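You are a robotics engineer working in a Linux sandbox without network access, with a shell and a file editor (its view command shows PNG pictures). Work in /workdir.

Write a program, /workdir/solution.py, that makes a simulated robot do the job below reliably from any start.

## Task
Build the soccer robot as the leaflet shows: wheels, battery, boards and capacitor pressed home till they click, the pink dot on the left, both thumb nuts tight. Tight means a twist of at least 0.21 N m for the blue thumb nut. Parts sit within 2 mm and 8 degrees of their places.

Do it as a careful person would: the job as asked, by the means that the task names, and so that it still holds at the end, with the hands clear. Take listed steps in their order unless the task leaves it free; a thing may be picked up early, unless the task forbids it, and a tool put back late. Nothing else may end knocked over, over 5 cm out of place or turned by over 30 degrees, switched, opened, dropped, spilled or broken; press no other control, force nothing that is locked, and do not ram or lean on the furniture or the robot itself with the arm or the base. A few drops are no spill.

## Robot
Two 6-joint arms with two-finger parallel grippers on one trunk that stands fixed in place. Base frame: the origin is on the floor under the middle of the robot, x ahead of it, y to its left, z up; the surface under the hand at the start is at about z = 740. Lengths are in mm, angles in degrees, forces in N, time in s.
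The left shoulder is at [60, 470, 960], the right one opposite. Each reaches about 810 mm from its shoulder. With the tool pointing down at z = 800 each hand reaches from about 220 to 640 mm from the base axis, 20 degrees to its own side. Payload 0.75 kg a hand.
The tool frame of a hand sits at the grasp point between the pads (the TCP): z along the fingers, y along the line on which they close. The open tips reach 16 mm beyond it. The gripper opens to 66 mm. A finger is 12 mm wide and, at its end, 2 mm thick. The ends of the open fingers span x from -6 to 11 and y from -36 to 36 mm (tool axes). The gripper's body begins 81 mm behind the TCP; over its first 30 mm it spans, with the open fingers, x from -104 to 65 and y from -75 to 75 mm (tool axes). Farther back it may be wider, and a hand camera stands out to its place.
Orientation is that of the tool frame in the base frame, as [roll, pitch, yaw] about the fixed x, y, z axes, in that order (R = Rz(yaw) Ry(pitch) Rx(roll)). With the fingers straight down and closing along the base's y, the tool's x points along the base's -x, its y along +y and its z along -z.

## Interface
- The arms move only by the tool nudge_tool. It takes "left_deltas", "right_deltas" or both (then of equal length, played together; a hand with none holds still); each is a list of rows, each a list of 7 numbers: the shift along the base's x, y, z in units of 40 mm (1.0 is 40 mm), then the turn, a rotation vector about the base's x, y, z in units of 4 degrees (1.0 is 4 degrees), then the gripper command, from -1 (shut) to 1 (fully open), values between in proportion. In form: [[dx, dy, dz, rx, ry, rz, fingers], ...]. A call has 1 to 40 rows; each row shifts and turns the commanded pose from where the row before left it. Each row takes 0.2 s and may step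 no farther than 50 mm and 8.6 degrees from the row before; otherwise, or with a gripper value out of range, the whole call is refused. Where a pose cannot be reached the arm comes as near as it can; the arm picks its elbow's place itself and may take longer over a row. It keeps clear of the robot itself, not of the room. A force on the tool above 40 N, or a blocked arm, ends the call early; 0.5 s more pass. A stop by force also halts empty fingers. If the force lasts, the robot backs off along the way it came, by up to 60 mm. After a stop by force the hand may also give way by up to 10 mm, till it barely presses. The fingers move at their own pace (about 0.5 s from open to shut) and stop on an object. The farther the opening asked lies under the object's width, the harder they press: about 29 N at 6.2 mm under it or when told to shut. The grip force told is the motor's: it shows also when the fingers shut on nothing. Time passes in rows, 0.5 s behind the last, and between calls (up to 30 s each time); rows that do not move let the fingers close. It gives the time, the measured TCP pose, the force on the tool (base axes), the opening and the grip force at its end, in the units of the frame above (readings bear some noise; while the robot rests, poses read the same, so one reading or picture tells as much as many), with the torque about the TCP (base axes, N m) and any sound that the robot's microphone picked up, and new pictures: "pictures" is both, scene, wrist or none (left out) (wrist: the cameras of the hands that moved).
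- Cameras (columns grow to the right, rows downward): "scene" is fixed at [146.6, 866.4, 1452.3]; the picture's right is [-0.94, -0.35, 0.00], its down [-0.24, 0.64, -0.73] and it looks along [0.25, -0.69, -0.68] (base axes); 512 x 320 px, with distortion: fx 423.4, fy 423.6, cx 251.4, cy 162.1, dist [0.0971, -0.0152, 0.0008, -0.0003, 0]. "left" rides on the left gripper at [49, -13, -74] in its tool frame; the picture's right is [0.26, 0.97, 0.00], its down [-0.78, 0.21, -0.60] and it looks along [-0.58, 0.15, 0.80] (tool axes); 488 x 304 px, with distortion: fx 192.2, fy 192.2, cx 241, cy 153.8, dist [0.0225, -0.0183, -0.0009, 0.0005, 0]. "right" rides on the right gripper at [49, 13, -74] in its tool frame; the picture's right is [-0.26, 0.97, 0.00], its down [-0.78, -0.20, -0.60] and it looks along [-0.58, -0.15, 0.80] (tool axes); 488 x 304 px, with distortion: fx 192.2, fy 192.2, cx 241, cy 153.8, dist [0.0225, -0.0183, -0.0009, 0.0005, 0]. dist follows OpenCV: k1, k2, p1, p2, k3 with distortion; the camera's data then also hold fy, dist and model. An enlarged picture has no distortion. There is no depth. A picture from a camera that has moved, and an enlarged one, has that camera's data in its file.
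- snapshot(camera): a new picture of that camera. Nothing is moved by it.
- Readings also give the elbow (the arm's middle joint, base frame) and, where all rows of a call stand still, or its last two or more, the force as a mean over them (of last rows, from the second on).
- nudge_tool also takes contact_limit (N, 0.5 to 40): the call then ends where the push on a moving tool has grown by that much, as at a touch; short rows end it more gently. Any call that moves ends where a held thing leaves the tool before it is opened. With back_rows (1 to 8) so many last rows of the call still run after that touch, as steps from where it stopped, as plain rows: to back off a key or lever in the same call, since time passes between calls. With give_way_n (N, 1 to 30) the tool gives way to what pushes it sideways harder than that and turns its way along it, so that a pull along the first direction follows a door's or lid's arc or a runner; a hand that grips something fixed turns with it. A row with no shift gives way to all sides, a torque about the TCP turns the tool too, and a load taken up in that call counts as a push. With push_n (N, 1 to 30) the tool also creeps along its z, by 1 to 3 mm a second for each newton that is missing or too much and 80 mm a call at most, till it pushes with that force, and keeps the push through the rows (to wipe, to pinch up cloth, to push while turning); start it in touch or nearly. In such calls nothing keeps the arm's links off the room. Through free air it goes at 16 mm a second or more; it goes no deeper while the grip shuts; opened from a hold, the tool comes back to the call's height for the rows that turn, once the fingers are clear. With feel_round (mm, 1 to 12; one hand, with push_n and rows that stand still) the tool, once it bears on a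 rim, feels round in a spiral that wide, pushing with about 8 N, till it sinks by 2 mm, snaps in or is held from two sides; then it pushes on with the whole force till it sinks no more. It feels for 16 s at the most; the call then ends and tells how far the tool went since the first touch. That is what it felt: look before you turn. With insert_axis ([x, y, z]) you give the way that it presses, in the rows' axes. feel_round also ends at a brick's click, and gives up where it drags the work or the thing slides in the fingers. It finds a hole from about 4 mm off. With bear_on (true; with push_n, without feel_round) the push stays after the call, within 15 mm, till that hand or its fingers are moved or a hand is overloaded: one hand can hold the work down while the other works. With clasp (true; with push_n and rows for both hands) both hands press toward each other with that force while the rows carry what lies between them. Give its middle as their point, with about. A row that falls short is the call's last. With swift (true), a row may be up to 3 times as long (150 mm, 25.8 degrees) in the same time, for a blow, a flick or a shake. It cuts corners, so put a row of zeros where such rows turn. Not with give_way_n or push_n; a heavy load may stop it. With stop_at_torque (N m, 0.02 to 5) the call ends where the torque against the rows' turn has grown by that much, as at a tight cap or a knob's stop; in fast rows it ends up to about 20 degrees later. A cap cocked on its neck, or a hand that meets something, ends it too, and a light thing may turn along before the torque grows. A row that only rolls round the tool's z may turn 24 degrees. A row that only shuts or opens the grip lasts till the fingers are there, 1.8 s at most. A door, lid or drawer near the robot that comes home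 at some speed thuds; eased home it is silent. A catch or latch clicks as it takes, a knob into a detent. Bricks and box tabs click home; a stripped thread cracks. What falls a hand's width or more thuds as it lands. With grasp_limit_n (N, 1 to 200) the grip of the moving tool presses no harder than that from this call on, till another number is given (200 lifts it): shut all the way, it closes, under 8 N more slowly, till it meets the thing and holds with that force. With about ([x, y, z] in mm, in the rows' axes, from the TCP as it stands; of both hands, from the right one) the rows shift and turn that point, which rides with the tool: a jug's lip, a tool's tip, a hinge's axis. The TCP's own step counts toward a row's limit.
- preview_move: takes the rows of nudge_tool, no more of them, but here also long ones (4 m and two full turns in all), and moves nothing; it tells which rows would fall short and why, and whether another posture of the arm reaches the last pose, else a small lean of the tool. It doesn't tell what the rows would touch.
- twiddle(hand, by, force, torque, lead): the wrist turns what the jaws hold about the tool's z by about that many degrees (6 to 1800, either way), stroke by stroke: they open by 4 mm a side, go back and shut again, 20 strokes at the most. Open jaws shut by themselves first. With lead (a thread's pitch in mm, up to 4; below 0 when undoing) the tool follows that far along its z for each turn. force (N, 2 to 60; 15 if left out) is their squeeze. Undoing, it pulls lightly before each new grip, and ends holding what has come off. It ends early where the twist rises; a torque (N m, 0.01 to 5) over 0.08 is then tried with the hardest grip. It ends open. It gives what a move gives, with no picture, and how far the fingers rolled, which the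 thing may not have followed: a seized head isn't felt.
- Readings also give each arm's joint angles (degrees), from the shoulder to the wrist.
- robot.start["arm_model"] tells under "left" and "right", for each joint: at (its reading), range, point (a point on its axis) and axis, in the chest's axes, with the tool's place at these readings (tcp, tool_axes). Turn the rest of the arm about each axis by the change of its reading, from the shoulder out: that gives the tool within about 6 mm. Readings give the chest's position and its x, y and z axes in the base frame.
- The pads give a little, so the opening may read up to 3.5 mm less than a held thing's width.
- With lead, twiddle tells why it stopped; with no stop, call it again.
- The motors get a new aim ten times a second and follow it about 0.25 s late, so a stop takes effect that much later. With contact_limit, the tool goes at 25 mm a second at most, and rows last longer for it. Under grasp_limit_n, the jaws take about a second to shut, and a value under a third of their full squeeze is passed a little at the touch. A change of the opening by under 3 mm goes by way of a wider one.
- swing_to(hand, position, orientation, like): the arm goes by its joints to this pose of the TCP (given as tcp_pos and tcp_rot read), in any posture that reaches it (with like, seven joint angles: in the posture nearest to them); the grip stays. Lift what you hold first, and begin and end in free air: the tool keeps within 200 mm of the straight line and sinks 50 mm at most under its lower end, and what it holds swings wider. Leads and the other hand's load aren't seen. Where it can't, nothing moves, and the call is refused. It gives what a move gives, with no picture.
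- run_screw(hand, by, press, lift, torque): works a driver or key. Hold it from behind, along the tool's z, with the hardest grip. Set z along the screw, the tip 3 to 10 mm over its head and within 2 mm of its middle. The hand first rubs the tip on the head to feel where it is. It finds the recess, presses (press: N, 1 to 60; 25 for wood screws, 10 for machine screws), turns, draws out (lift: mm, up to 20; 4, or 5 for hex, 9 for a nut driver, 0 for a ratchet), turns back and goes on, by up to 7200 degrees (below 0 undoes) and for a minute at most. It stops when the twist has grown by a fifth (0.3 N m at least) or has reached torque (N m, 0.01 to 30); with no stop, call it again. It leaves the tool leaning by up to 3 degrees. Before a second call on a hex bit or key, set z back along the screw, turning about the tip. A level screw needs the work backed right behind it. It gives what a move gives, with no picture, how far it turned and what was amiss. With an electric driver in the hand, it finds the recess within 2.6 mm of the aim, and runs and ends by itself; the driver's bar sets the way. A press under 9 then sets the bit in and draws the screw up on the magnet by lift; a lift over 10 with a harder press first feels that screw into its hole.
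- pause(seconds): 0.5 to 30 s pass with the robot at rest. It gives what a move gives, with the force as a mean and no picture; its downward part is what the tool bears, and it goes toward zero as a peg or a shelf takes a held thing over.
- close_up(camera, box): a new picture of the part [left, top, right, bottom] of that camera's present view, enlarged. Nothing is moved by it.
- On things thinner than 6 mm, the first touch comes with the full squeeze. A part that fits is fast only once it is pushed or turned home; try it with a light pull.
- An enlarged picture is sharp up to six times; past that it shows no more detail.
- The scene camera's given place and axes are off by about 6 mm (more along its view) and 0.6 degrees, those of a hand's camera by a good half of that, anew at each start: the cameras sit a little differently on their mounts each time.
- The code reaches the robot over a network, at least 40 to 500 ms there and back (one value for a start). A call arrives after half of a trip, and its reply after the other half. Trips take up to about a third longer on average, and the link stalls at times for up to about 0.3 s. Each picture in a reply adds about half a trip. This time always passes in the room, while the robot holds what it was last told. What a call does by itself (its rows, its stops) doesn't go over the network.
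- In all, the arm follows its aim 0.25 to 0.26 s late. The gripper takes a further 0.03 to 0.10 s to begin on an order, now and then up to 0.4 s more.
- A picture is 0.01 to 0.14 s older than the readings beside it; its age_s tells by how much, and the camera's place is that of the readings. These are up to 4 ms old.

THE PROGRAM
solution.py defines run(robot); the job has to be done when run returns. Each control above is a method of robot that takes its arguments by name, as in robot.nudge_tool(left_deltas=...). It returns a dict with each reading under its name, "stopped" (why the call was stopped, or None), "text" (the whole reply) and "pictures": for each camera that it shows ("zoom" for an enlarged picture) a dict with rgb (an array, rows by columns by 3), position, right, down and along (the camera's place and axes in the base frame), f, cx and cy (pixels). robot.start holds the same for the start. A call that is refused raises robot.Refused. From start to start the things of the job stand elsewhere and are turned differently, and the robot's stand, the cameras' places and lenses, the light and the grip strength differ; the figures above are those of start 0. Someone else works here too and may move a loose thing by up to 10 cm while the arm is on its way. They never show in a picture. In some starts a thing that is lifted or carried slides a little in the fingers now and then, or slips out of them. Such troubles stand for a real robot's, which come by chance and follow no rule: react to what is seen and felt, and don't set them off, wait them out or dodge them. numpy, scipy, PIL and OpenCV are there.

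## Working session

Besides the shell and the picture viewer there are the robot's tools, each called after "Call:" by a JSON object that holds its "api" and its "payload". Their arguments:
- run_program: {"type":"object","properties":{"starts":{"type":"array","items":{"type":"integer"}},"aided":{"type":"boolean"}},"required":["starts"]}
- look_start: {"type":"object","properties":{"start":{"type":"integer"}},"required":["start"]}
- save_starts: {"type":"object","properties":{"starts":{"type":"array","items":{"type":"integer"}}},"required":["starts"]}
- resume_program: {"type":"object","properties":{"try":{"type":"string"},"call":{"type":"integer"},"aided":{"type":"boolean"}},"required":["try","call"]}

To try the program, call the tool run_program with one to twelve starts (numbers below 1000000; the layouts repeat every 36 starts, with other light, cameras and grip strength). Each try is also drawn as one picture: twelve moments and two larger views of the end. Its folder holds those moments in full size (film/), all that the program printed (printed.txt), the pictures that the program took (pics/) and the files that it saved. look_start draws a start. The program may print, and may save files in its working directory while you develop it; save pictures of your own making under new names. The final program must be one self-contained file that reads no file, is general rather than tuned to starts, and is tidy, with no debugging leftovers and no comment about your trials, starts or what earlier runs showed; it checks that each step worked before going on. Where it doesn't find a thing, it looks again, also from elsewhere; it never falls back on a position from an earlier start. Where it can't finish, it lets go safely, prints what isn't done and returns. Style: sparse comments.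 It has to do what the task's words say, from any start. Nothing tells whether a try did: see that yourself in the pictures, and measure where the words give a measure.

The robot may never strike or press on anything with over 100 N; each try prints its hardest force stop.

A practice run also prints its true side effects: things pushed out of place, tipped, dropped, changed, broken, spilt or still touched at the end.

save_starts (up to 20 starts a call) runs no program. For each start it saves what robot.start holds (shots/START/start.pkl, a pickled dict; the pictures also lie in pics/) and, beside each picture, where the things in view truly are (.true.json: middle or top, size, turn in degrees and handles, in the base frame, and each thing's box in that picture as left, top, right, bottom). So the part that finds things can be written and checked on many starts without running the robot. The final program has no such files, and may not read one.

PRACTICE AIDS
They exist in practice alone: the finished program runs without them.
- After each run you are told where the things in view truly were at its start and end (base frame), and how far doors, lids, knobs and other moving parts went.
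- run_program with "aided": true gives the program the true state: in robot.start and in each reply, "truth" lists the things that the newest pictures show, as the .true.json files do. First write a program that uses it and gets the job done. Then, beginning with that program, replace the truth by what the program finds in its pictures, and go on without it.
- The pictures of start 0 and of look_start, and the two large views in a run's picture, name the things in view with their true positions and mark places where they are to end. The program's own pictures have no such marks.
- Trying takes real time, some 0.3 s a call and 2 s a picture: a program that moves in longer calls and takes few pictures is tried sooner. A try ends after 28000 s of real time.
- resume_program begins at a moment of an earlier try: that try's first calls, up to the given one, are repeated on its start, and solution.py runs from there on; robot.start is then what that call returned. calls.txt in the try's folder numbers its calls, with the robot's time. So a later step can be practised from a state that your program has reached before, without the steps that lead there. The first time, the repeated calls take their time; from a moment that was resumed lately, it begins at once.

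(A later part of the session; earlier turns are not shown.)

```bash
cd /workdir/dev; cat plan.py
```

```text
# ---------------------------------------------------------------- choosing grips, handovers and ways

SIDES = ('left', 'right')
OTHER = {'left': 'right', 'right': 'left'}
STANDOFF = 50.
BODY = np.array([(x, y, z) for x, z in ((168, 770), (168, 795), (168, 820), (160, 840), (140, 848), (115, 848)) for y in range(-400, 401, 16)] +
                [(*p, z) for s in SIDES for p in polygon(100, 24) + SHOULDER[s][:2] for z in range(740, 900, 30)])
Hold = namedtuple('Hold', 'cost side grip width part')
Goal = namedtuple('Goal', 'T way stroke final', defaults=[True])
Way = namedtuple('Way', 'cost thing hold goal taker')
NO_HOLD, NO_WAY = Hold(np.inf, *[None] * 4), Way(np.inf, *[None] * 4)
# At the edge of reach a part may be taken askew, or left a little off its seat and pressed home afterwards.
OFF_PICK = [((0, 0, 0, 0, 0, a), 3 + abs(a) / 5) for a in (12, -12, 24, -24)] + [
    ((0, 0, abs(a) / 4, x * a, y * a, 0), 4 + abs(a) / 4) for a in (10, -10, 18, -18) for x, y in polygon(1, 8)[:4]]
OFF_GOAL = {'motor': [((0, 0, up, 0, 0, 0), 1 + up / 2) for up in (3, 6, 9, 12)],
            **{name: [((0, 0, 0, 0, 0, a), 3 + abs(a)) for a in (2, -2, 4, -4, 6, -6)] for name in ('red', 'blue')}}


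@lru_cache(None)
def gripper(side, width):
    """The room that a hand takes, a little enlarged behind the fingers."""
    s = Shape()
    for k in (1, -1):
        s.hull(finger_points(width, k), 'finger')
        s.box(-29, 34, k * (width / 2 + 3), k * (width / 2 + 30.5), -86, -41, 'finger')
    eye = -13 if side == 'left' else 13
    for box in ((-25, 25, -78, 78, -101, -67), (17, 68, eye - 14, eye + 14, -95, -64), (-113, -17, -27, 27, -139, -89),
                (-39, 43, -39, 39, -240, -98)):
        s.box(*box, 'finger')
    s.done()
    points = s.outline(s.mid, 3.)[0]
    s.points = np.vstack([s.tips, points[points[:, 2] > -15], thin(points, 14)])
    return s


def opened(width, extra=14):
    return int(min(66, width + extra))


def clearance(shape, T, points):
    p = T[:3, :3].T @ points.T - (T[:3, 3] @ T[:3, :3] + shape.mid)[:, None]
    p = p[:, (np.abs(p) < (shape.hi - shape.mid + 12)[:, None]).all(0)]
    return min(12., shape.gaps(p.T + shape.mid).min()) if p.size else 12.


def limb_gap(side, q, points):
    """Distance of the points from the forearm and the upper arm."""
    joints, gap = chain(side, q)[0], np.inf
    for a, b in ((joints[1], joints[2]), (joints[2], joints[4])):
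        s = np.clip((points - a) @ (b - a) / ((b - a) @ (b - a)), 0, 1)
        gap = min(gap, np.linalg.norm(points - a - s[:, None] * (b - a), axis=1).min(initial=np.inf) - 45)
    return gap


def arms_gap(a, qa, b, qb, hands=True):
    gap = np.inf
    for (s, q), (t, r) in (((a, qa), (b, qb)), ((b, qb), (a, qa))):
        hand = apply(fk(s, q), gripper(s, 66).points)
        joints = chain(s, q)[0]
        gap = min(gap, limb_gap(t, r, hand), limb_gap(t, r, np.linspace(joints[2], joints[4], 8)) - 45)
        if hands:
            gap = min(gap, 3 * clearance(gripper(t, 66), fk(t, r), hand) - 6)
    return gap


def strain(q):
    """How awkward each posture is; infinite near the end of a joint's travel or a singular wrist."""
    head, lift, elbow, roll, pitch, spin_ = np.moveaxis(q, -1, 0)
    ok = (elbow > 21) & (elbow < 150) & (lift < 68.6) & (lift > -45) & (np.abs(head) < 110) & (np.abs(roll) < 155)
    ok &= (pitch > 8) & (pitch < 118) & (np.abs(spin_) < 165)
    over = np.maximum([44 - elbow, 34 - pitch, np.abs(roll) - 90, np.abs(spin_) - 135, elbow - 125, lift - 60], 0)
    return np.where(ok, np.tensordot(1 / np.square([13., 14, 60, 30, 15, 6]), over ** 2, 1), np.inf)


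def raised(side, q, lift, draw):
    """The first three joint angles with the wrist lifted and drawn toward the shoulder."""
    wrist = chain(side, q)[0][4] - SHOULDER[side]
    wrist += Z * lift - unit(wrist * (1, 1, 0)) * min(draw, np.hypot(*wrist[:2]) - 220)
    wrist[:2] *= min(1, np.sqrt(595 ** 2 - wrist[2] ** 2) / np.hypot(*wrist[:2]))
    return ik(side, pose(SHOULDER[side] + wrist + HAND * Z))[:3]


def back(G, distance):
    return G @ pose((0, 0, -distance))


class Station:
    """The ways in which one hand can take a part where it lies, or put it on its goal."""

    def __init__(self, world, side, thing, goal=None, hold=None, askew=False, stride=1, away=None):
        kind = thing.kind
        self.side, self.goal, self.cache, self.least = side, goal, {}, 1.2 if hold is None else -0.5
        self.grips, self.widths, costs = (kind.grips, kind.widths, kind.costs) if hold is None else (
            hold.grip[None], [hold.width], np.zeros(1))
        T = thing.T if goal is None else goal.T
        changes = [((0,) * 6, 0), *((OFF_GOAL.get(kind.name, ()) if goal else () if kind.round else OFF_PICK) if askew else ())]
        self.parts = np.vstack([nudged(T, np.array(c, float), apply(T, kind.shape.mid)) @ kind.same[::stride] for c, _ in changes])
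        self.G = G = self.parts @ self.grips[:, None]
        costs = costs[:, None] + np.repeat([extra for _, extra in changes], len(kind.same[::stride]))
        for failed in (h.grip for h in thing.failed if h.side == side):
            costs[(np.abs(self.grips - failed)[:, :3] / (9, .4, .3, 12)).max((1, 2)) < 1] += 5
        way, stroke = thing.exit if goal is None else goal[1:3]
        self.path = [G, back(G, 20), back(G, STANDOFF if goal is None else 30), pose(way * stroke / 2) @ G, pose(way * (stroke + 8)) @ G]
        postures = [ik(side, self.path[k]) for k in (0, 2, 4)]
        cost = np.max([strain(q) for q in postures], 0) + costs
        cost[np.ptp(postures, axis=0).max(-1) > 70] = np.inf
        along = np.degrees(np.arccos(np.clip(-G[..., :3, 2] @ way, -1, 1)))
        sight = np.degrees(np.arccos(np.clip(G[..., 2, :3] @ (0.55, 0, -0.83), -1, 1)))
        cost += (along / 45) ** 2 * (1 if goal else 0.5) + (np.maximum(sight - 45, 0) / 30) ** 2
        for width in set(self.widths):
            k = np.equal(self.widths, width)
            low = (G[k][..., 2, :3] @ gripper(side, opened(width)).tips.T).min(-1) + G[k][..., 2, 3] - TABLE
            cost[k] += np.where(low < self.least, np.inf, np.maximum(3 - low, 0) / 2)
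        self.rough = cost
        self.bound = cost.min(1)
        self.room = lambda: world.near(away or thing, T, goal is None)

    def crowding(self, g, s):
        hand = gripper(self.side, opened(self.widths[g], 14 if self.goal is None else 5))
        if callable(self.room):
            self.room = self.room()
        solid, vague, tall = self.room
        gap, doubt = 12., 12.
        for k, poses in enumerate(self.path[:3] if self.goal is None else self.path):
            gap = min(gap, clearance(hand, poses[g, s], solid))
            if gap < self.least:
                return np.inf
            doubt = min(doubt, clearance(hand, poses[g, s], vague))
        doubt = min(doubt, limb_gap(self.side, ik(self.side, self.G[g, s]), tall))
        return max(4.5 - gap, 0) * 0.7 + max(4 - doubt, 0) * 0.8

    def best(self, g):
        if g not in self.cache:
            cost, which = np.inf, 0
            for s in np.argsort(self.rough[g])[:24]:
                if self.rough[g, s] >= cost:
                    break
                cost, which = min((cost, which), (self.rough[g, s] + self.crowding(g, s), s))
            self.cache[g] = Hold(cost, self.side, self.grips[g], self.widths[g], self.parts[which])
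        return self.cache[g]

    def holds(self, most=120):
        found = []
        for g in np.argsort(self.bound):
            if len(found) >= most or not np.isfinite(self.bound[g]):
                break
            if np.isfinite(self.best(g).cost):
                found.append(self.best(g))
        return sorted(found, key=lambda h: h.cost)


def direct(pick, place, limit=np.inf):
    """The best grip that serves both stations, with the cost of both."""
    found = NO_HOLD
    bound = pick.bound + place.bound
    for g in np.argsort(bound):
        if bound[g] >= min(found.cost, limit):
            break
        if np.isfinite(place.best(g).cost) and pick.best(g).cost + place.best(g).cost < found.cost:
            found = pick.best(g)._replace(cost=pick.best(g).cost + place.best(g).cost)
    return found


def hands_gap(giver, taker):
    """Room between two hands on one part, also while the one comes and the other goes."""
    a, b = gripper(giver.side, opened(giver.width, 9)), gripper(taker.side, opened(taker.width))
    gap = 12.
    for out, in_ in ((0, 0), (0, 12), (12, 0), (0, 30), (30, 0)):
        T = inv(back(giver.grip, out)) @ back(taker.grip, in_)
        gap = min(gap, clearance(b, T, a.points))
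        if gap < 2.5:
            break
        gap = min(gap, clearance(a, inv(T), b.points))
    return gap


TURNS = np.array([pose(R=R) for R in Rot.random(2500, random_state=1).as_matrix()])


def meeting(world, kind, giver, taker, check=False):
    """Cost and pose of the part at which both hands reach it best."""
    T = np.vstack([pose(world.meeting_point + (dx, 0, 0)) @ TURNS @ pose(-kind.shape.mid) for dx in (0, 50)])
    cost = np.repeat([0, 0.5], len(TURNS))
    for h in (giver, taker):
        G = T @ h.grip
        q, far = ik(h.side, G), ik(h.side, back(G, STANDOFF))
        cost = cost + np.maximum(strain(q), strain(far)) + (1 + G[:, 2, 2]) ** 2 + np.where(np.abs(q - far).max(1) > 50, np.inf, 0)
    solid = thin(np.vstack(world.around(world.meeting_point, 400, world.carried)), 8) if check else None
    for k in np.argsort(cost)[:25]:
        if not np.isfinite(cost[k]):
            break
        G = [T[k] @ h.grip for h in (giver, taker)]
        if arms_gap(giver.side, ik(giver.side, G[0]), taker.side, ik(taker.side, G[1]), False) > 15 and (not check or all(
                clearance(gripper(h.side, 66), back(g, d), solid) > 10 for h, g in zip((giver, taker), G) for d in (0, STANDOFF))):
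            return cost[k], T[k]
    return np.inf, None


def handover(world, kind, givers, takers, limit=np.inf, enough=6):
    """The cheapest pair of holds between which the part can change hands: cost, giver, taker."""
    found, tried = (np.inf, None, None), 0
    turns = kind.same[::max(1, len(kind.same) // 20)]
    for cost, a, b in sorted(((a.cost + b.cost, a, b) for a in givers for b in takers if a.side != b.side), key=lambda c: c[0]):
        if cost + 5 >= min(found[0], limit) or tried >= enough:
            break
        grips = [g for g in turns @ b.grip if g[:3, 2] @ a.grip[:3, 2] < 0.75]
        gaps = [hands_gap(a, b._replace(grip=g)) for g in grips]
        for k in np.argsort(gaps)[::-1][:3]:
            if gaps[k] >= 2.5:
                taker = b._replace(grip=grips[k])
                total = cost + 5 + max(8 - gaps[k], 0) * 0.6 + meeting(world, kind, a, taker)[0] / 2
                tried += np.isfinite(total)
                if total < found[0]:
                    found = total, a, taker
    return found


@lru_cache(None)
def free_holds(kind, side):
    """A spread of holds that a hand can take on the part in mid-air."""
    order = np.lexsort((np.random.default_rng(0).random(len(kind.costs)), kind.costs // 1.5))
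    return [Hold(kind.costs[g], side, kind.grips[g], kind.widths[g], None) for g in order
            if clearance(gripper(side, opened(kind.widths[g])), kind.grips[g], kind.points) > 2.5]


def two_handovers(world, kind, starts, ends):
    found = np.inf, None, None
    for side in SIDES:
        first, last = ([h for h in holds if h.side != side][:25] for holds in (starts, ends))
        wins = 0
        for between in free_holds(kind, side)[:400] if first and last else ():
            onward = handover(world, kind, [between._replace(cost=0)], last, enough=1)[0]
            if np.isfinite(onward):
                way = handover(world, kind, first, [between._replace(cost=between.cost + onward + 2)], enough=1)
                found = min(found, way, key=lambda w: w[0])
                wins += np.isfinite(way[0])
            if wins >= 5:
                break
    return found


def goals_of(name):
    """Where parts of a kind go in the chassis's frame, the way they come from and how far they slide."""
    def down(x, y, z, stroke):
        return Goal(pose((x, y, z)), Z, stroke)
    if name in ('motor', 'wheel'):
        u = 30 if name == 'motor' else 84.5
        frames = [spin(Z, a) @ spin(Y, 90, (u, 0, 13)) for a in CRADLES]
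        return [Goal(T, Z, 18) if name == 'motor' else Goal(T, T[:3, 2], 10) for T in frames]
    if name in SOCKETS:
        return [down(*SOCKETS[name][:2], DECK_TOP, 9)]
    if name == 'spacer':
        return [down(x, y, DECK_TOP, ROD_TOP - DECK_TOP) for x, y in RODS]
    if name == 'nut':
        return [down(x, y, ROD_TOP - 10, 10) for x, y in RODS]
    return [{'solenoid': down(-48, 0, 0, 9), 'deck': down(0, 0, DECK_TOP, ROD_TOP - DECK_TOP + 4), 'battery': down(5, 0, DECK_TOP, 11),
             'bar': down(5, 0, DECK_TOP + 40, ROD_TOP - DECK_TOP - 40)}[name]]


STEPS = ('solenoid', 'motor', 'wheel', 'deck', 'battery', 'capacitor', 'blue', 'red', 'spacer', 'bar', 'nut')


def misfit(kind, T, goal):
    """Shift of the part's middle and its turn from T to the goal, leaving out turns that change nothing."""
    shift = apply(goal, kind.shape.mid) - apply(T, kind.shape.mid)
    if kind.round:
        a, b = T[:3, 2], goal[:3, 2] * (np.sign(T[:3, 2] @ goal[:3, 2]) if kind.name == 'spacer' else 1)
        return np.r_[shift, unit(np.cross(a, b)) * np.degrees(np.arccos(np.clip(a @ b, -1, 1)))]
    return np.r_[shift, rotvec(goal[:3, :3] @ T[:3, :3].T)]


class Thing:
    def __init__(self, kind, T, slack=(4, 4, 1.5, .5, .5, 5), surety=1.):
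        self.kind, self.T, self.slack, self.surety = kind, T, slack, surety
        self.fitted, self.studied, self.failed, self.exit = False, False, [], (Z, 37)

    @property
    def centre(self):
        return apply(self.T, self.kind.shape.mid)


class World:
    """What is known of the table: the parts, and points on whatever else stands there."""

    def __init__(self):
        self.things, self.chassis, self.carried = [], None, None
        self.clutter, self.bare = np.zeros((0, 3)), np.zeros((0, 2))
        self.meeting_point, self.last_seen = None, {}

    def around(self, p, radius, without=None):
        solid = [apply(t.T, t.kind.points) for t in self.things if t is not without and np.linalg.norm(t.centre - p) < radius + 60]
        solid = np.vstack(solid + [BODY])
        return [P[np.linalg.norm(P - p, axis=1) < radius] for P in (solid, self.clutter)]

    def near(self, thing, T, counted):
        """Points on the parts round a part at T (with its own, if counted), on clutter, and on all that is tall."""
        p, size = apply(T, thing.kind.shape.mid), thing.kind.shape.radius
        solid, vague = self.around(p, 260 + size, thing)
        close = np.linalg.norm(solid - p, axis=1) < size + 22
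        solid = np.vstack([solid[close], thin(solid[~close], 6), *[apply(T, thing.kind.points)] * counted])
        tall = np.vstack(self.around(p, 500, thing))
        return solid, vague, thin(tall[tall[:, 2] > TABLE + 50], 15)

    def goals(self, name):
        C = self.chassis.T
        taken = [t.centre for t in self.things if t.fitted and t.kind.name == name]
        goals = [Goal(C @ T, C[:3, :3] @ way, stroke) for T, way, stroke, _ in goals_of(name)]
        return [g for g in goals if all(np.linalg.norm(apply(g.T, KINDS[name].shape.mid) - c) > 25 for c in taken)]

    def free_spots(self, thing, sides):
        """Up to two places on the table with room for the part, within easy reach of these arms."""
        points = thin(np.vstack(self.around(self.chassis.centre, 900, thing)), 6)
        room = cKDTree(points[:, :2]).query(self.bare)[0] - thing.kind.shape.radius
        far = np.max([np.linalg.norm(self.bare - SHOULDER[s][:2], axis=1) for s in sides], 0)
        cost = np.maximum(50 - room, 0) * 2.5 + np.maximum(np.abs(far - 400), 50) + np.where((room < 12) | (far > 660), np.inf, 0)
        spots = []
        while len(spots) < 2 and np.isfinite(cost.min()):
            spots.append(np.r_[self.bare[cost.argmin()], TABLE])
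            cost[np.linalg.norm(self.bare - spots[-1][:2], axis=1) < 70] = np.inf
        return spots

    def lose(self, thing, p):
        self.things.remove(thing)
        self.last_seen[thing.kind.name], self.carried = p, None

    def missing(self, name):
        return len(goals_of(name)) - sum(t.kind.name == name for t in self.things)

    def loose(self, name):
        return [t for t in self.things if t.kind.name == name and not t.fitted]


def by_cost(stations):
    return sorted((h for s in stations for h in s.holds()), key=lambda h: h.cost)


class InHand:
    """Stands in for a station where the part is held already."""

    def __init__(self, hold):
        self.hold, self.side, self.bound = hold._replace(cost=0.), hold.side, np.zeros(1)

    def best(self, g):
        return self.hold

    def holds(self):
        return [self.hold]


def by_table(world, thing, source, places, hold, limit):
    """The best way that sets the part down and takes it up anew."""
    best, kind = NO_WAY, thing.kind
    stride = 1 + len(kind.same) // 25
    for side in SIDES:
        ends = [p for p in places if p.side == side and p.holds(1)]
        floor = source.bound.min() + min([p.holds(1)[0].cost for p in ends], default=np.inf)
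        for spot in world.free_spots(thing, {side, source.side}) if floor + 4 < limit else ():
            for rest, extra in kind.parkings:
                for yaw in range(0, 1 if kind.round and rest[2, 2] > 0.9 else 360, 20):
                    if floor + extra >= min(limit, best.cost):
                        break
                    parked = Thing(kind, spin(Z, yaw, spot) @ rest)
                    goal = Goal(parked.T, Z, 10, False)
                    again = Station(world, side, parked, stride=stride, away=thing)
                    onward = min((direct(again, p, min(limit, best.cost) - extra) for p in ends), key=lambda h: h.cost).cost + extra
                    if np.isfinite(onward):
                        first = direct(source, Station(world, source.side, thing, goal, hold, stride=stride), min(limit, best.cost) - onward)
                        if first.cost + onward < best.cost:
                            best = Way(first.cost + onward, thing, first, goal, None)
    return best


def choose(world, things, goals, hold=None, parking=True):
    """The best next move for one of these parts, or for the one in the hand."""
    best, kind = NO_WAY, things[0].kind
    for askew in (False, True):
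        sources = {t: [InHand(hold)] if hold else [Station(world, s, t, askew=askew) for s in SIDES] for t in things}
        places = [Station(world, s, things[0], goal, None, askew) for goal in goals for s in SIDES]
        for t in things:
            for source in sources[t]:
                for place in [Station(world, hold.side, t, goal, hold, askew) for goal in goals] if hold else places:
                    first = direct(source, place, best.cost) if place.side == source.side else NO_HOLD
                    if first.cost < best.cost:
                        best = Way(first.cost, t, first, place.goal, None)
        for t in sorted(things, key=lambda t: min(s.bound.min() for s in sources[t])):
            for source in sources[t] if parking and best.cost > 8 else ():
                best = min(best, by_table(world, t, source, places, hold, best.cost), key=lambda w: w.cost)
            if best.cost > 8:
                starts, ends = by_cost(sources[t]), by_cost(places)
                cost, giver, taker = handover(world, kind, starts, ends, best.cost)
                if askew and min(cost, best.cost) > 25:
                    cost, giver, taker = min((cost, giver, taker), two_handovers(world, kind, starts, ends), key=lambda w: w[0])
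                if cost < best.cost:
                    best = Way(cost, t, giver, None, taker)
            if np.isfinite(best.cost):
                break
        if best.cost < 15:
            break
    return best


def finished(world, *names):
    """The world as it will be with the parts of these kinds in their places."""
    future = copy(world)
    future.things = world.things + [Thing(KINDS[name], goal.T) for name in names for goal in world.goals(name)]
    return future


def aside(world, thing):
    """The best way to set a part down where it is clear of the growing robot."""
    future = finished(world, 'motor', 'wheel', 'deck')
    places = [Station(world, s, thing, goal) for goal in world.goals(thing.kind.name) for s in SIDES]
    ways = (by_table(future, thing, Station(world, s, thing, askew=True), places, None, np.inf) for s in SIDES)
    return min(ways, key=lambda w: w.cost)


def set_down(world, thing, hold):
    """The easiest way to put the held part on the table, however it then lies."""
    ways = [NO_WAY]
    for spot in finished(world, 'motor', 'wheel').free_spots(thing, [hold.side]):
        for rest, yaw in itertools.product(thing.kind.rests, range(0, 360, 30)):
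            goal = Goal(spin(Z, yaw, spot) @ rest, Z, 10, False)
            cost = Station(world, hold.side, thing, goal, hold, stride=1 + len(thing.kind.same) // 25).best(0).cost
            ways.append(Way(cost + 3 * (rest[2, 2] < 0.9), thing, hold, goal, None))
    best = min(ways, key=lambda w: w.cost)
    if best.thing is None:
        raise Trouble('there is no place to put the %s down' % thing.kind.name)
    return best


def hemmed_in(world):
    """The parts that the growing robot would run into or put out of reach."""
    future = finished(world, 'motor', 'wheel', 'deck')
    future.things = [t for t in future.things if t.fitted or t not in world.things or t.kind.name not in STEPS[:4]]
    lanes = cKDTree(np.vstack([apply(pose(g.way * d) @ g.T, KINDS['wheel'].points) for g in world.goals('wheel') for d in (0, 15, 30, 45)]))
    near = [t for name in ('battery', 'capacitor', 'spacer', 'nut') for t in world.loose(name) if np.linalg.norm(t.centre - world.chassis.centre) < 230]
    return [t for t in near if lanes.query(apply(t.T, t.kind.points))[0].min() < 5 or choose(future, [t], world.goals(t.kind.name)).cost > 20]


def turning_stroke(world, nut, step=7.5):
    """The hand, and its poses in the nut's level frame, for the longest easy clockwise stroke about the nut."""
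    centre, best = pose(nut.T[:3, 3] * (1, 1, 0) + Z * (world.chassis.T[2, 3] + NUT_SEAT + 1), world.chassis.T[:3, :3]), (np.inf,)
    solid, vague, _ = world.near(nut, centre, False)
    solid = np.vstack([solid[np.linalg.norm(solid - centre[:3, 3], axis=1) > 6], vague])
    spins = np.array([spin(Z, -a) for a in np.arange(0, 720, step)])
    for side in SIDES:
        for grip in nut.kind.grips[nut.kind.grips[:, 2, 2] < -0.55]:
            G = centre @ spins @ grip
            q = ik(side, G)
            cost = np.maximum(strain(q), strain(ik(side, pose(Z * 30) @ G)))
            for k in np.flatnonzero(np.isfinite(cost[:48])):
                if clearance(gripper(side, 38), G[k], solid) < 1.5:
                    cost[k::48] = np.inf
            jump = np.abs(np.diff(q, axis=0)).max(1) > 25
            for n in (4, 6, 8, 10, 12, 16, 20, 24):
                for k in range(48):
                    total = cost[k:k + n + 1].max() + 60 / n + 4 * (1 + grip[2, 2]) + (np.inf if jump[k:k + n].any() else 0)
                    best = min(best, (total, side, spins[k:k + n + 1] @ grip), key=lambda b: b[0])
    if not np.isfinite(best[0]):
        raise Trouble('no hand can turn the nut')
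    return best[1:]
```

```bash
cd /workdir/dev; cat find.py
```

```text
# ---------------------------------------------------------------- finding things in wide pictures

TINTS = ('other', 'table', 'yellow', 'orange', 'red', 'green', 'blue', 'pink', 'pale', 'dark', 'finger')


def tints(view):
    """The rough colour of each pixel, judged beside the colour of the table."""
    if not hasattr(view, 'tint'):
        uv = np.mgrid[:view.size[1], :view.size[0]][::-1].transpose(1, 2, 0)
        fingers = np.isfinite(render(view, [(fingers_shape(round(view.width, 1)), view.tool)], uv[::4, ::4].reshape(-1, 2))[0])
        fingers = cv2.dilate(cv2.resize(fingers.reshape(uv[::4, ::4].shape[:2]).astype(np.uint8), view.size), np.ones((13, 13))) > 0
        rgb = view.smooth(1.) + 4
        r, g, b = np.log(rgb).transpose(2, 0, 1)
        bluish = (b - r > 0.2) & (b - r < 0.9) & (g - r > 0.08) & (g > 3.9) & ~fingers
        table = np.median(rgb[bluish], 0) if bluish.mean() > 0.01 else COLOURS[0, :3]
        view.rgb, view.blurs = (view.rgb * (COLOURS[0, :3] / table)).clip(0, 255).astype(np.uint8), {}
        r, g, b = np.log(view.smooth(1.) + 8).transpose(2, 0, 1)
        rules = {'table': (np.abs(b - r - 0.38) < 0.17) & (np.abs(g - r - 0.17) < 0.1) & (g > 4.1) & (g < 5.2),
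                 'yellow': (g - b > 0.2) & (r - g > -0.12) & (r - g < 0.42) & (r > 4),
                 'orange': (r - g >= 0.42) & (g - b > 0.2), 'red': (r - g > 0.4) & (np.abs(g - b) <= 0.2) & (r - b > 0.35),
                 'green': (g - r > 0.25) & (g - b > 0.05), 'blue': (b - r > 0.62) & (b - g > 0.3),
                 'pink': (r - g > 0.35) & (b - g > 0.25), 'pale': (r > 5.05) & (np.abs(b - r) < 0.2) & (np.abs(g - r) < 0.15),
                 'dark': np.maximum(r, b) < 4.1, 'finger': fingers}
        view.tint = np.zeros(r.shape, np.uint8)
        for name in ('dark', *(n for n in rules if n != 'dark')):
            view.tint[rules[name]] = TINTS.index(name)
    return view.tint


# For each kind: how many there are, the height of its usual stand, and its telltale patches (tint, a tint beside it,
# least and most area in mm2, the patch's middle).
MARKS = {'deck': (1, 14, [('yellow', 'green', 30, 300, (5, -42.5, 8)), ('green', 'green', 3000, 30000, (8, 0, 0))]),
         'bar': (1, 10, [('pink', 'dark', 200, 900, (0, 34, 8)), ('dark', 'dark', 3500, 10000, (0, 0, 4))]),
         'wheel': (4, 0, [('yellow', 'yellow', 700, 3500, (0, 0, 8))]), 'battery': (1, 0, [('orange', 'orange', 400, 5000, (0, 0, 15))]),
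         'nut': (2, 0, [('blue', 'blue', 200, 1100, (0, 0, 11))]), 'solenoid': (1, 0, [('red', 'red', 30, 1500, (-31, 0, 14))]),
         'motor': (4, 0, [('yellow', 'yellow', 20, 650, (0, 0, 17))]), 'red': (1, 3, [('red', 'red', 25, 2400, (0, 0, 36))]),
         'blue': (1, 3, [('blue', 'blue', 15, 1700, (0, 0, 36))]),
         'spacer': (2, 0, [('pale', 'pale', 70, 400, (0, 0, 40)), ('pale', 'pale', 150, 1000, (0, 0, 20))]),
         'capacitor': (1, 2, [('dark', 'dark', 25, 1600, (0, 0, 32))])}
# Where the upper face bears screws or lettering that the other faces lack, and the tint round them.
BADGES = {'wheel': (np.c_[polygon(6.5, 36), np.full(36, 14)], 'yellow'),
          'battery': (np.mgrid[-9:10:3, -24:25:3, 26:27].reshape(3, -1).T, 'orange')}
AXIAL = ('motor', 'spacer', 'nut', 'capacitor')


def landing(view, uv, height):
    rays, eye = view.rays(uv), view.T[:3, 3]
    return eye + rays * ((height - eye[2]) / np.minimum(rays[..., 2], -1e-3))[..., None]


def lookup(view, image, P, outside):
    uv = view.project(P)
    x, y = np.clip(uv, 0, view.size - 1).round().astype(int).T
    return np.where(view.inside(uv, 0), image[y, x], outside)


def tinted(view, P, *names):
    """Which points show one of these tints; those outside the picture count as behind a finger."""
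    return np.isin(lookup(view, tints(view), P, TINTS.index('finger')), [TINTS.index(n) for n in names])


def in_reach(P):
    return (P[..., 0] > 170) & (np.hypot(P[..., 0] - 60, np.abs(P[..., 1]) - 470) < 800) & (np.abs(P[..., 1]) < 680)


def covered(view, things):
    """The pixels that these things hide, and a narrow rim."""
    mask = np.zeros(view.size[::-1], np.uint8)
    for t in things:
        uv = view.project(apply(t.T, t.kind.points))
        mask[tuple(uv[view.inside(uv, 0)].round().astype(int).T[::-1])] = 1
    return cv2.dilate(mask, cv2.getStructuringElement(cv2.MORPH_ELLIPSE, (11, 11))) > 0


def patches(view, hidden, tint, beside, least, most):
    near = cv2.dilate((tints(view) == TINTS.index(beside)).astype(np.uint8), np.ones((21, 21)))
    mask = cv2.morphologyEx(near * ((tints(view) == TINTS.index(tint)) & ~hidden), cv2.MORPH_CLOSE, np.ones((3, 3)))
    _, _, stats, uv = cv2.connectedComponentsWithStats(mask)
    rays, P = view.rays(uv[1:]), landing(view, uv[1:], TABLE + 20)
    area = stats[1:, 4] * (((P - view.T[:3, 3]) @ view.T[:3, 2]) / view.f) ** 2 * (rays @ view.T[:3, 2]) / np.sqrt(np.maximum(-rays[:, 2], .1))
    return uv[1:][(area > least) & (area < most) & (rays[:, 2] < -0.5) & in_reach(P)]


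def neighbours(view, things, p):
    """The fingers, and the things that stand near the line of sight to p."""
    way = unit(p - view.T[:3, 3])
    return [(fingers_shape(round(view.width, 1)), view.tool)] + [
        (t.kind.shape, t.T) for t in things if np.linalg.norm(np.cross(t.centre - p, way)) < t.kind.shape.radius + 70]


def showing(views, p, first=None):
    """The pictures in which the point is not behind a finger, the nearest first."""
    ring = p + np.c_[polygon(14, 6), np.zeros(6)]
    clear = [v for v in views if v is first or tinted(v, ring, 'finger').sum() < 2 and unit(p - v.T[:3, 3])[2] < -0.45]
    return sorted(clear, key=lambda v: np.linalg.norm(p - v.T[:3, 3]) / v.f * (v is not first))


def badge(view, kind, T):
    """How much the marks on the upper face speak for this pose."""
    if kind.name not in BADGES or T[2, 2] < 0.8:
        return 0
    points, tint = BADGES[kind.name]
    red, _, blue = view.at(view.project(apply(T, points)), 0.5).T
    return 25 * np.clip(((blue > 0.55 * red).mean() - 0.1) / 0.08, -1, 1) * (not tinted(view, apply(T, points), 'finger').any())


def confirm(views, things, kind, T, slack):
    """Follow a guess through the pictures that show it. Gives the pose, the share of edges found and their weight."""
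    shape, cov, places, tally, bonus = kind.shape, spread(slack), [], [], 0
    for view in views:
        others = neighbours(view, things, apply(T, shape.mid))
        found, share, tight = fit([view], shape, T, others, cov, 4.5 + shape.radius / 25 * (not tally))
        total = Edges(view, shape, found, others).weight.sum()
        if total > 10:
            tally.append((share, total))
            if share > 0.45:
                T, cov = found, tight + spread((2, 2, 1.5, .5, .5, 1))
                places.append(apply(T, shape.mid))
                bonus += badge(view, kind, T)
        if len(tally) == 1 and share < 0.4:
            break
    if not places:
        return T, 0., 0.
    share, total = np.array(tally).T
    surety = (share @ total + 0.3 * 15) / (total.sum() + 15) - 0.12 * (len(tally) < 2)
    return pose(np.mean(places, 0) - places[-1]) @ T, surety, (share - 0.45) @ total + bonus


def explain(views, things, kind, view, uv, anchor, supports):
    """The pose of a part of this kind that best explains a patch, as confirm gives it."""
    guesses, shape = [], kind.shape
    for rest in kind.rests:
        axial = abs(rest[2, 2]) > 0.9 and kind.name in AXIAL
        for yaw in (0, 7.5, 15) if kind.name == 'wheel' else range(0, 1 if axial else 360, 10 if shape.radius > 60 else 15):
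            T = spin(Z, yaw) @ rest
            for height in supports:
                p = landing(view, uv, height + apply(T, anchor)[2])
                U = pose(p - apply(T, anchor)) @ T
                pixel = np.linalg.norm(p - view.T[:3, 3]) / view.f
                e = Edges(view, shape, U, neighbours(view, (), p), max(3., shape.radius / pixel / 14), 100)
                shift, score = e.shift(U, (10 + shape.radius / 6) / pixel)
                guesses.append((score, pose(landing(view, uv + shift, p[2]) - p) @ U))
    best, tried = (None, 0., -np.inf), []
    for _, T in sorted(guesses, key=lambda g: -g[0]):
        if len(tried) < 5 and all(np.linalg.norm(misfit(kind, T, U)[3:]) > 25 or abs(T[2, 3] - U[2, 3]) > 14 or T[2, 2] * U[2, 2] < -0.5 for U in tried):
            tried.append(T)
            tilt = 6 if kind.name == 'deck' else 3
            found = confirm(showing(views, apply(T, shape.mid), view)[:4], things, kind, T, (5, 5, 6, tilt, tilt, 8))
            best = max(best, found, key=lambda f: f[2])
    return best


def settled(kind, T):
    """The pose put flat on the table if it nearly is, and how far it may be off."""
    for rest in kind.rests:
        level = nudged(T, np.r_[0, 0, 0, np.degrees(np.cross(T[:3, :3] @ rest[2, :3], Z))], apply(T, kind.shape.mid))
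        if kind.name in AXIAL and abs(rest[2, 2]) < 0.5:
            level = nudged(T, np.r_[0, 0, 0, np.degrees(np.cross(T[:3, 2], unit(T[:3, 2] * (1, 1, 0))))], apply(T, kind.shape.mid))
        elif level[2, :3] @ rest[2, :3] < 0.99:
            continue
        sink = TABLE + apply(rest, kind.shape.mid)[2] - apply(T, kind.shape.mid)[2]
        if np.linalg.norm(rotvec(level @ inv(T))) < 4 and sink > -2.5 and kind.name not in SOCKETS:
            return pose(Z * sink) @ level, (4, 4, 1.5, .5, .5, 5)
    return T, (4, 4, 3, 3, 3, 5)


def detect(views, things, name, wanted, anywhere=False):
    """Up to so many parts of a kind that the known things (the chassis first) do not account for."""
    kind, found, seeds = KINDS[name], [], []
    _, stand, marks = MARKS[name]
    for view in views:
        hidden = covered(view, [t for t in things if not (anywhere and t.fitted)])
        for k, (*patch, anchor) in enumerate(marks):
            for uv in patches(view, hidden, *patch):
                p = landing(view, uv, TABLE + 20)
                seeds.append((np.linalg.norm(p - view.T[:3, 3]) + 1000 * k, view, uv, anchor, p))
    for _, view, uv, anchor, p in sorted(seeds, key=lambda s: s[0])[:60]:
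        sure = [T for T, share, _ in found if share > 0.68]
        if len(sure) >= wanted:
            break
        if any(np.linalg.norm(view.project(apply(T, kind.shape.mid)) - uv) < kind.shape.radius for T in sure):
            continue
        supports = [TABLE + stand, *[TABLE] * (anywhere and stand > 8)]
        if anywhere and np.linalg.norm((landing(view, uv, things[0].T[2, 3] + 30) - things[0].centre)[:2]) < 110:
            supports += [things[0].T[2, 3] + h for h in (2, 20, 36, 56, 76)]
        T, share, weight = explain(views, things, kind, view, uv, anchor, supports)
        trace('seed', name, p, share, weight)
        if share > 0.52 and all(np.linalg.norm(apply(T, kind.shape.mid) - t.centre) > 12 for t in things[1:]):
            rivals = [f for f in found if np.linalg.norm(apply(f[0], kind.shape.mid) - apply(T, kind.shape.mid)) < 17]
            found = [f for f in found if not any(f is r for r in rivals)] + [max([*rivals, (T, share, weight)], key=lambda f: f[2])]
    return [Thing(kind, *settled(kind, T), share) for T, share, _ in sorted(found, key=lambda f: -f[1])[:wanted]]


def keyed(views, things, T):
    """The capacitor's pose with its turn told by its plug and by the lettering over its key."""
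    shape, turns = KINDS['capacitor'].shape, np.arange(0, 360, 3)
    label = np.mgrid[-10.9:-10:1, -5.5:5.6:0.25, 29.5:32.6:0.5].reshape(3, -1).T
    score = np.zeros(len(turns))
    for view in views:
        others = neighbours(view, things, apply(T, shape.mid))
        U, share, _ = fit([view], shape, T, others, (4, 4, 3, 1, 1, 1), 4, 6)
        U = nudged(U, np.r_[0, 0, 0, -U[:3, 2] * (rotvec(U @ inv(T)) @ U[:3, 2])], U[:3, 3])
        grey = view.smooth(0.7).mean(2)
        size = int(2 * view.f / np.linalg.norm(U[:3, 3] - view.T[:3, 3])) | 1
        ink = cv2.morphologyEx(grey, cv2.MORPH_TOPHAT, np.ones((size, size))) > 22
        for k, a in enumerate(turns if share > 0.4 else ()):
            W = U @ spin(Z, a)
            e = Edges(view, shape, W, others)
            if len(e.P):
                *_, offset, quality = e.search(W, 3., 1.)
                score[k] += (e.weight * (((quality > 0.2) & (np.abs(offset) < 1.6)) - 0.45))[e.P[:, 2] < 11.9].sum()
            facing = np.clip(3 * (unit(view.T[:3, 3] - apply(W, label[0])) @ -W[:3, 0] - 0.2), 0, 1)
            score[k] += facing * 60 * (lookup(view, ink, apply(W, label), False).mean() - 0.12)
    score = score + (np.roll(score, 1) + np.roll(score, -1)) / 2
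    k = score.argmax()
    a, b, c = np.roll(score, 1 - k)[:3]
    trace('note', 'keyed', turns[k], b, score[np.abs((turns - turns[k] + 180) % 360 - 180) > 25].max())
    return T @ spin(Z, turns[k] + 1.5 * (a - c) / min(a - 2 * b + c, -1e-6))


def spot_chassis(views):
    """The picture that shows the chassis best and its pose there, for arms whose errors are not known yet."""
    kind, seeds, best = KINDS['chassis'], [], (None, None, 0.5)
    grid = np.mgrid[200:800:6, -500:500:6, TABLE + PLATE:TABLE + PLATE + 1].transpose(1, 2, 3, 0)[:, :, 0]
    r = 6 * np.hypot(*np.mgrid[-24:25, -24:25])
    for view in views:
        plate, table = (tinted(view, grid.reshape(-1, 3), *names).reshape(grid.shape[:2]) * 1. for names in (('other', 'pale', 'dark'), ('table',)))
        disc, ring = (cv2.filter2D(a, -1, k / k.sum(), borderType=cv2.BORDER_CONSTANT) for a, k in ((plate, r < 80), (table, (r > 105) & (r < 140))))
        score = disc ** 4 * ring
        seeds.append((score.max(), view, grid.reshape(-1, 3)[score.argmax()]))
    for _, view, p in sorted(seeds, key=lambda s: -s[0]):
        T, share, _ = explain([view], (), kind, view, view.project(p), (5, 0, 0), [TABLE + PLATE - 4])
        best = max(best, (view, T, share), key=lambda b: b[2])
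        if share > 0.6:
            break
    return best[:2]


def carve(views, things):
    """Points on whatever stands on the table besides these things, and places where the table is bare."""
    grid = np.mgrid[170:900:6, -700:700:6, TABLE:TABLE + 1].transpose(1, 2, 3, 0)[:, :, 0]
    P = grid.reshape(-1, 3)
    bare = np.any([tinted(v, P, 'table') for v in views], 0).reshape(grid.shape[:2]).astype(np.uint8)
    _, labels, stats, _ = cv2.connectedComponentsWithStats(cv2.erode(bare, np.ones((3, 3))))
    top = cv2.fillConvexPoly(0 * bare, cv2.convexHull(cv2.findNonZero((labels == 1 + stats[1:, 4].argmax()).astype(np.uint8))), 1)
    standing = (cv2.erode(top, np.ones((3, 3))) > 0).ravel() & in_reach(P) & ~np.all([tinted(v, P, 'finger') for v in views], 0)
    clear = [cv2.erode(((tints(v) == TINTS.index('table')) | covered(v, things)).astype(np.uint8), np.ones((3, 3))) for v in views]
    layers = []
    for z in range(3, 220, 6):
        standing[standing] = ~np.any([lookup(v, mask, P[standing] + z * Z, 0) for v, mask in zip(views, clear)], 0)
        standing = cv2.morphologyEx(standing.reshape(bare.shape).astype(np.uint8), cv2.MORPH_OPEN, np.ones((2, 1))).ravel() & standing > 0
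        layers.append(standing.reshape(bare.shape).astype(np.uint8))
    shells = [P[(layer > cv2.erode(above, np.ones((3, 3)))).ravel()] + (3 + 6 * k) * Z for k, (layer, above) in enumerate(zip(layers, layers[1:] + [0 * bare]))]
    return np.vstack(shells), grid[::2, ::2][cv2.erode(bare & top, np.ones((9, 9)))[::2, ::2] > 0][:, :2]
```

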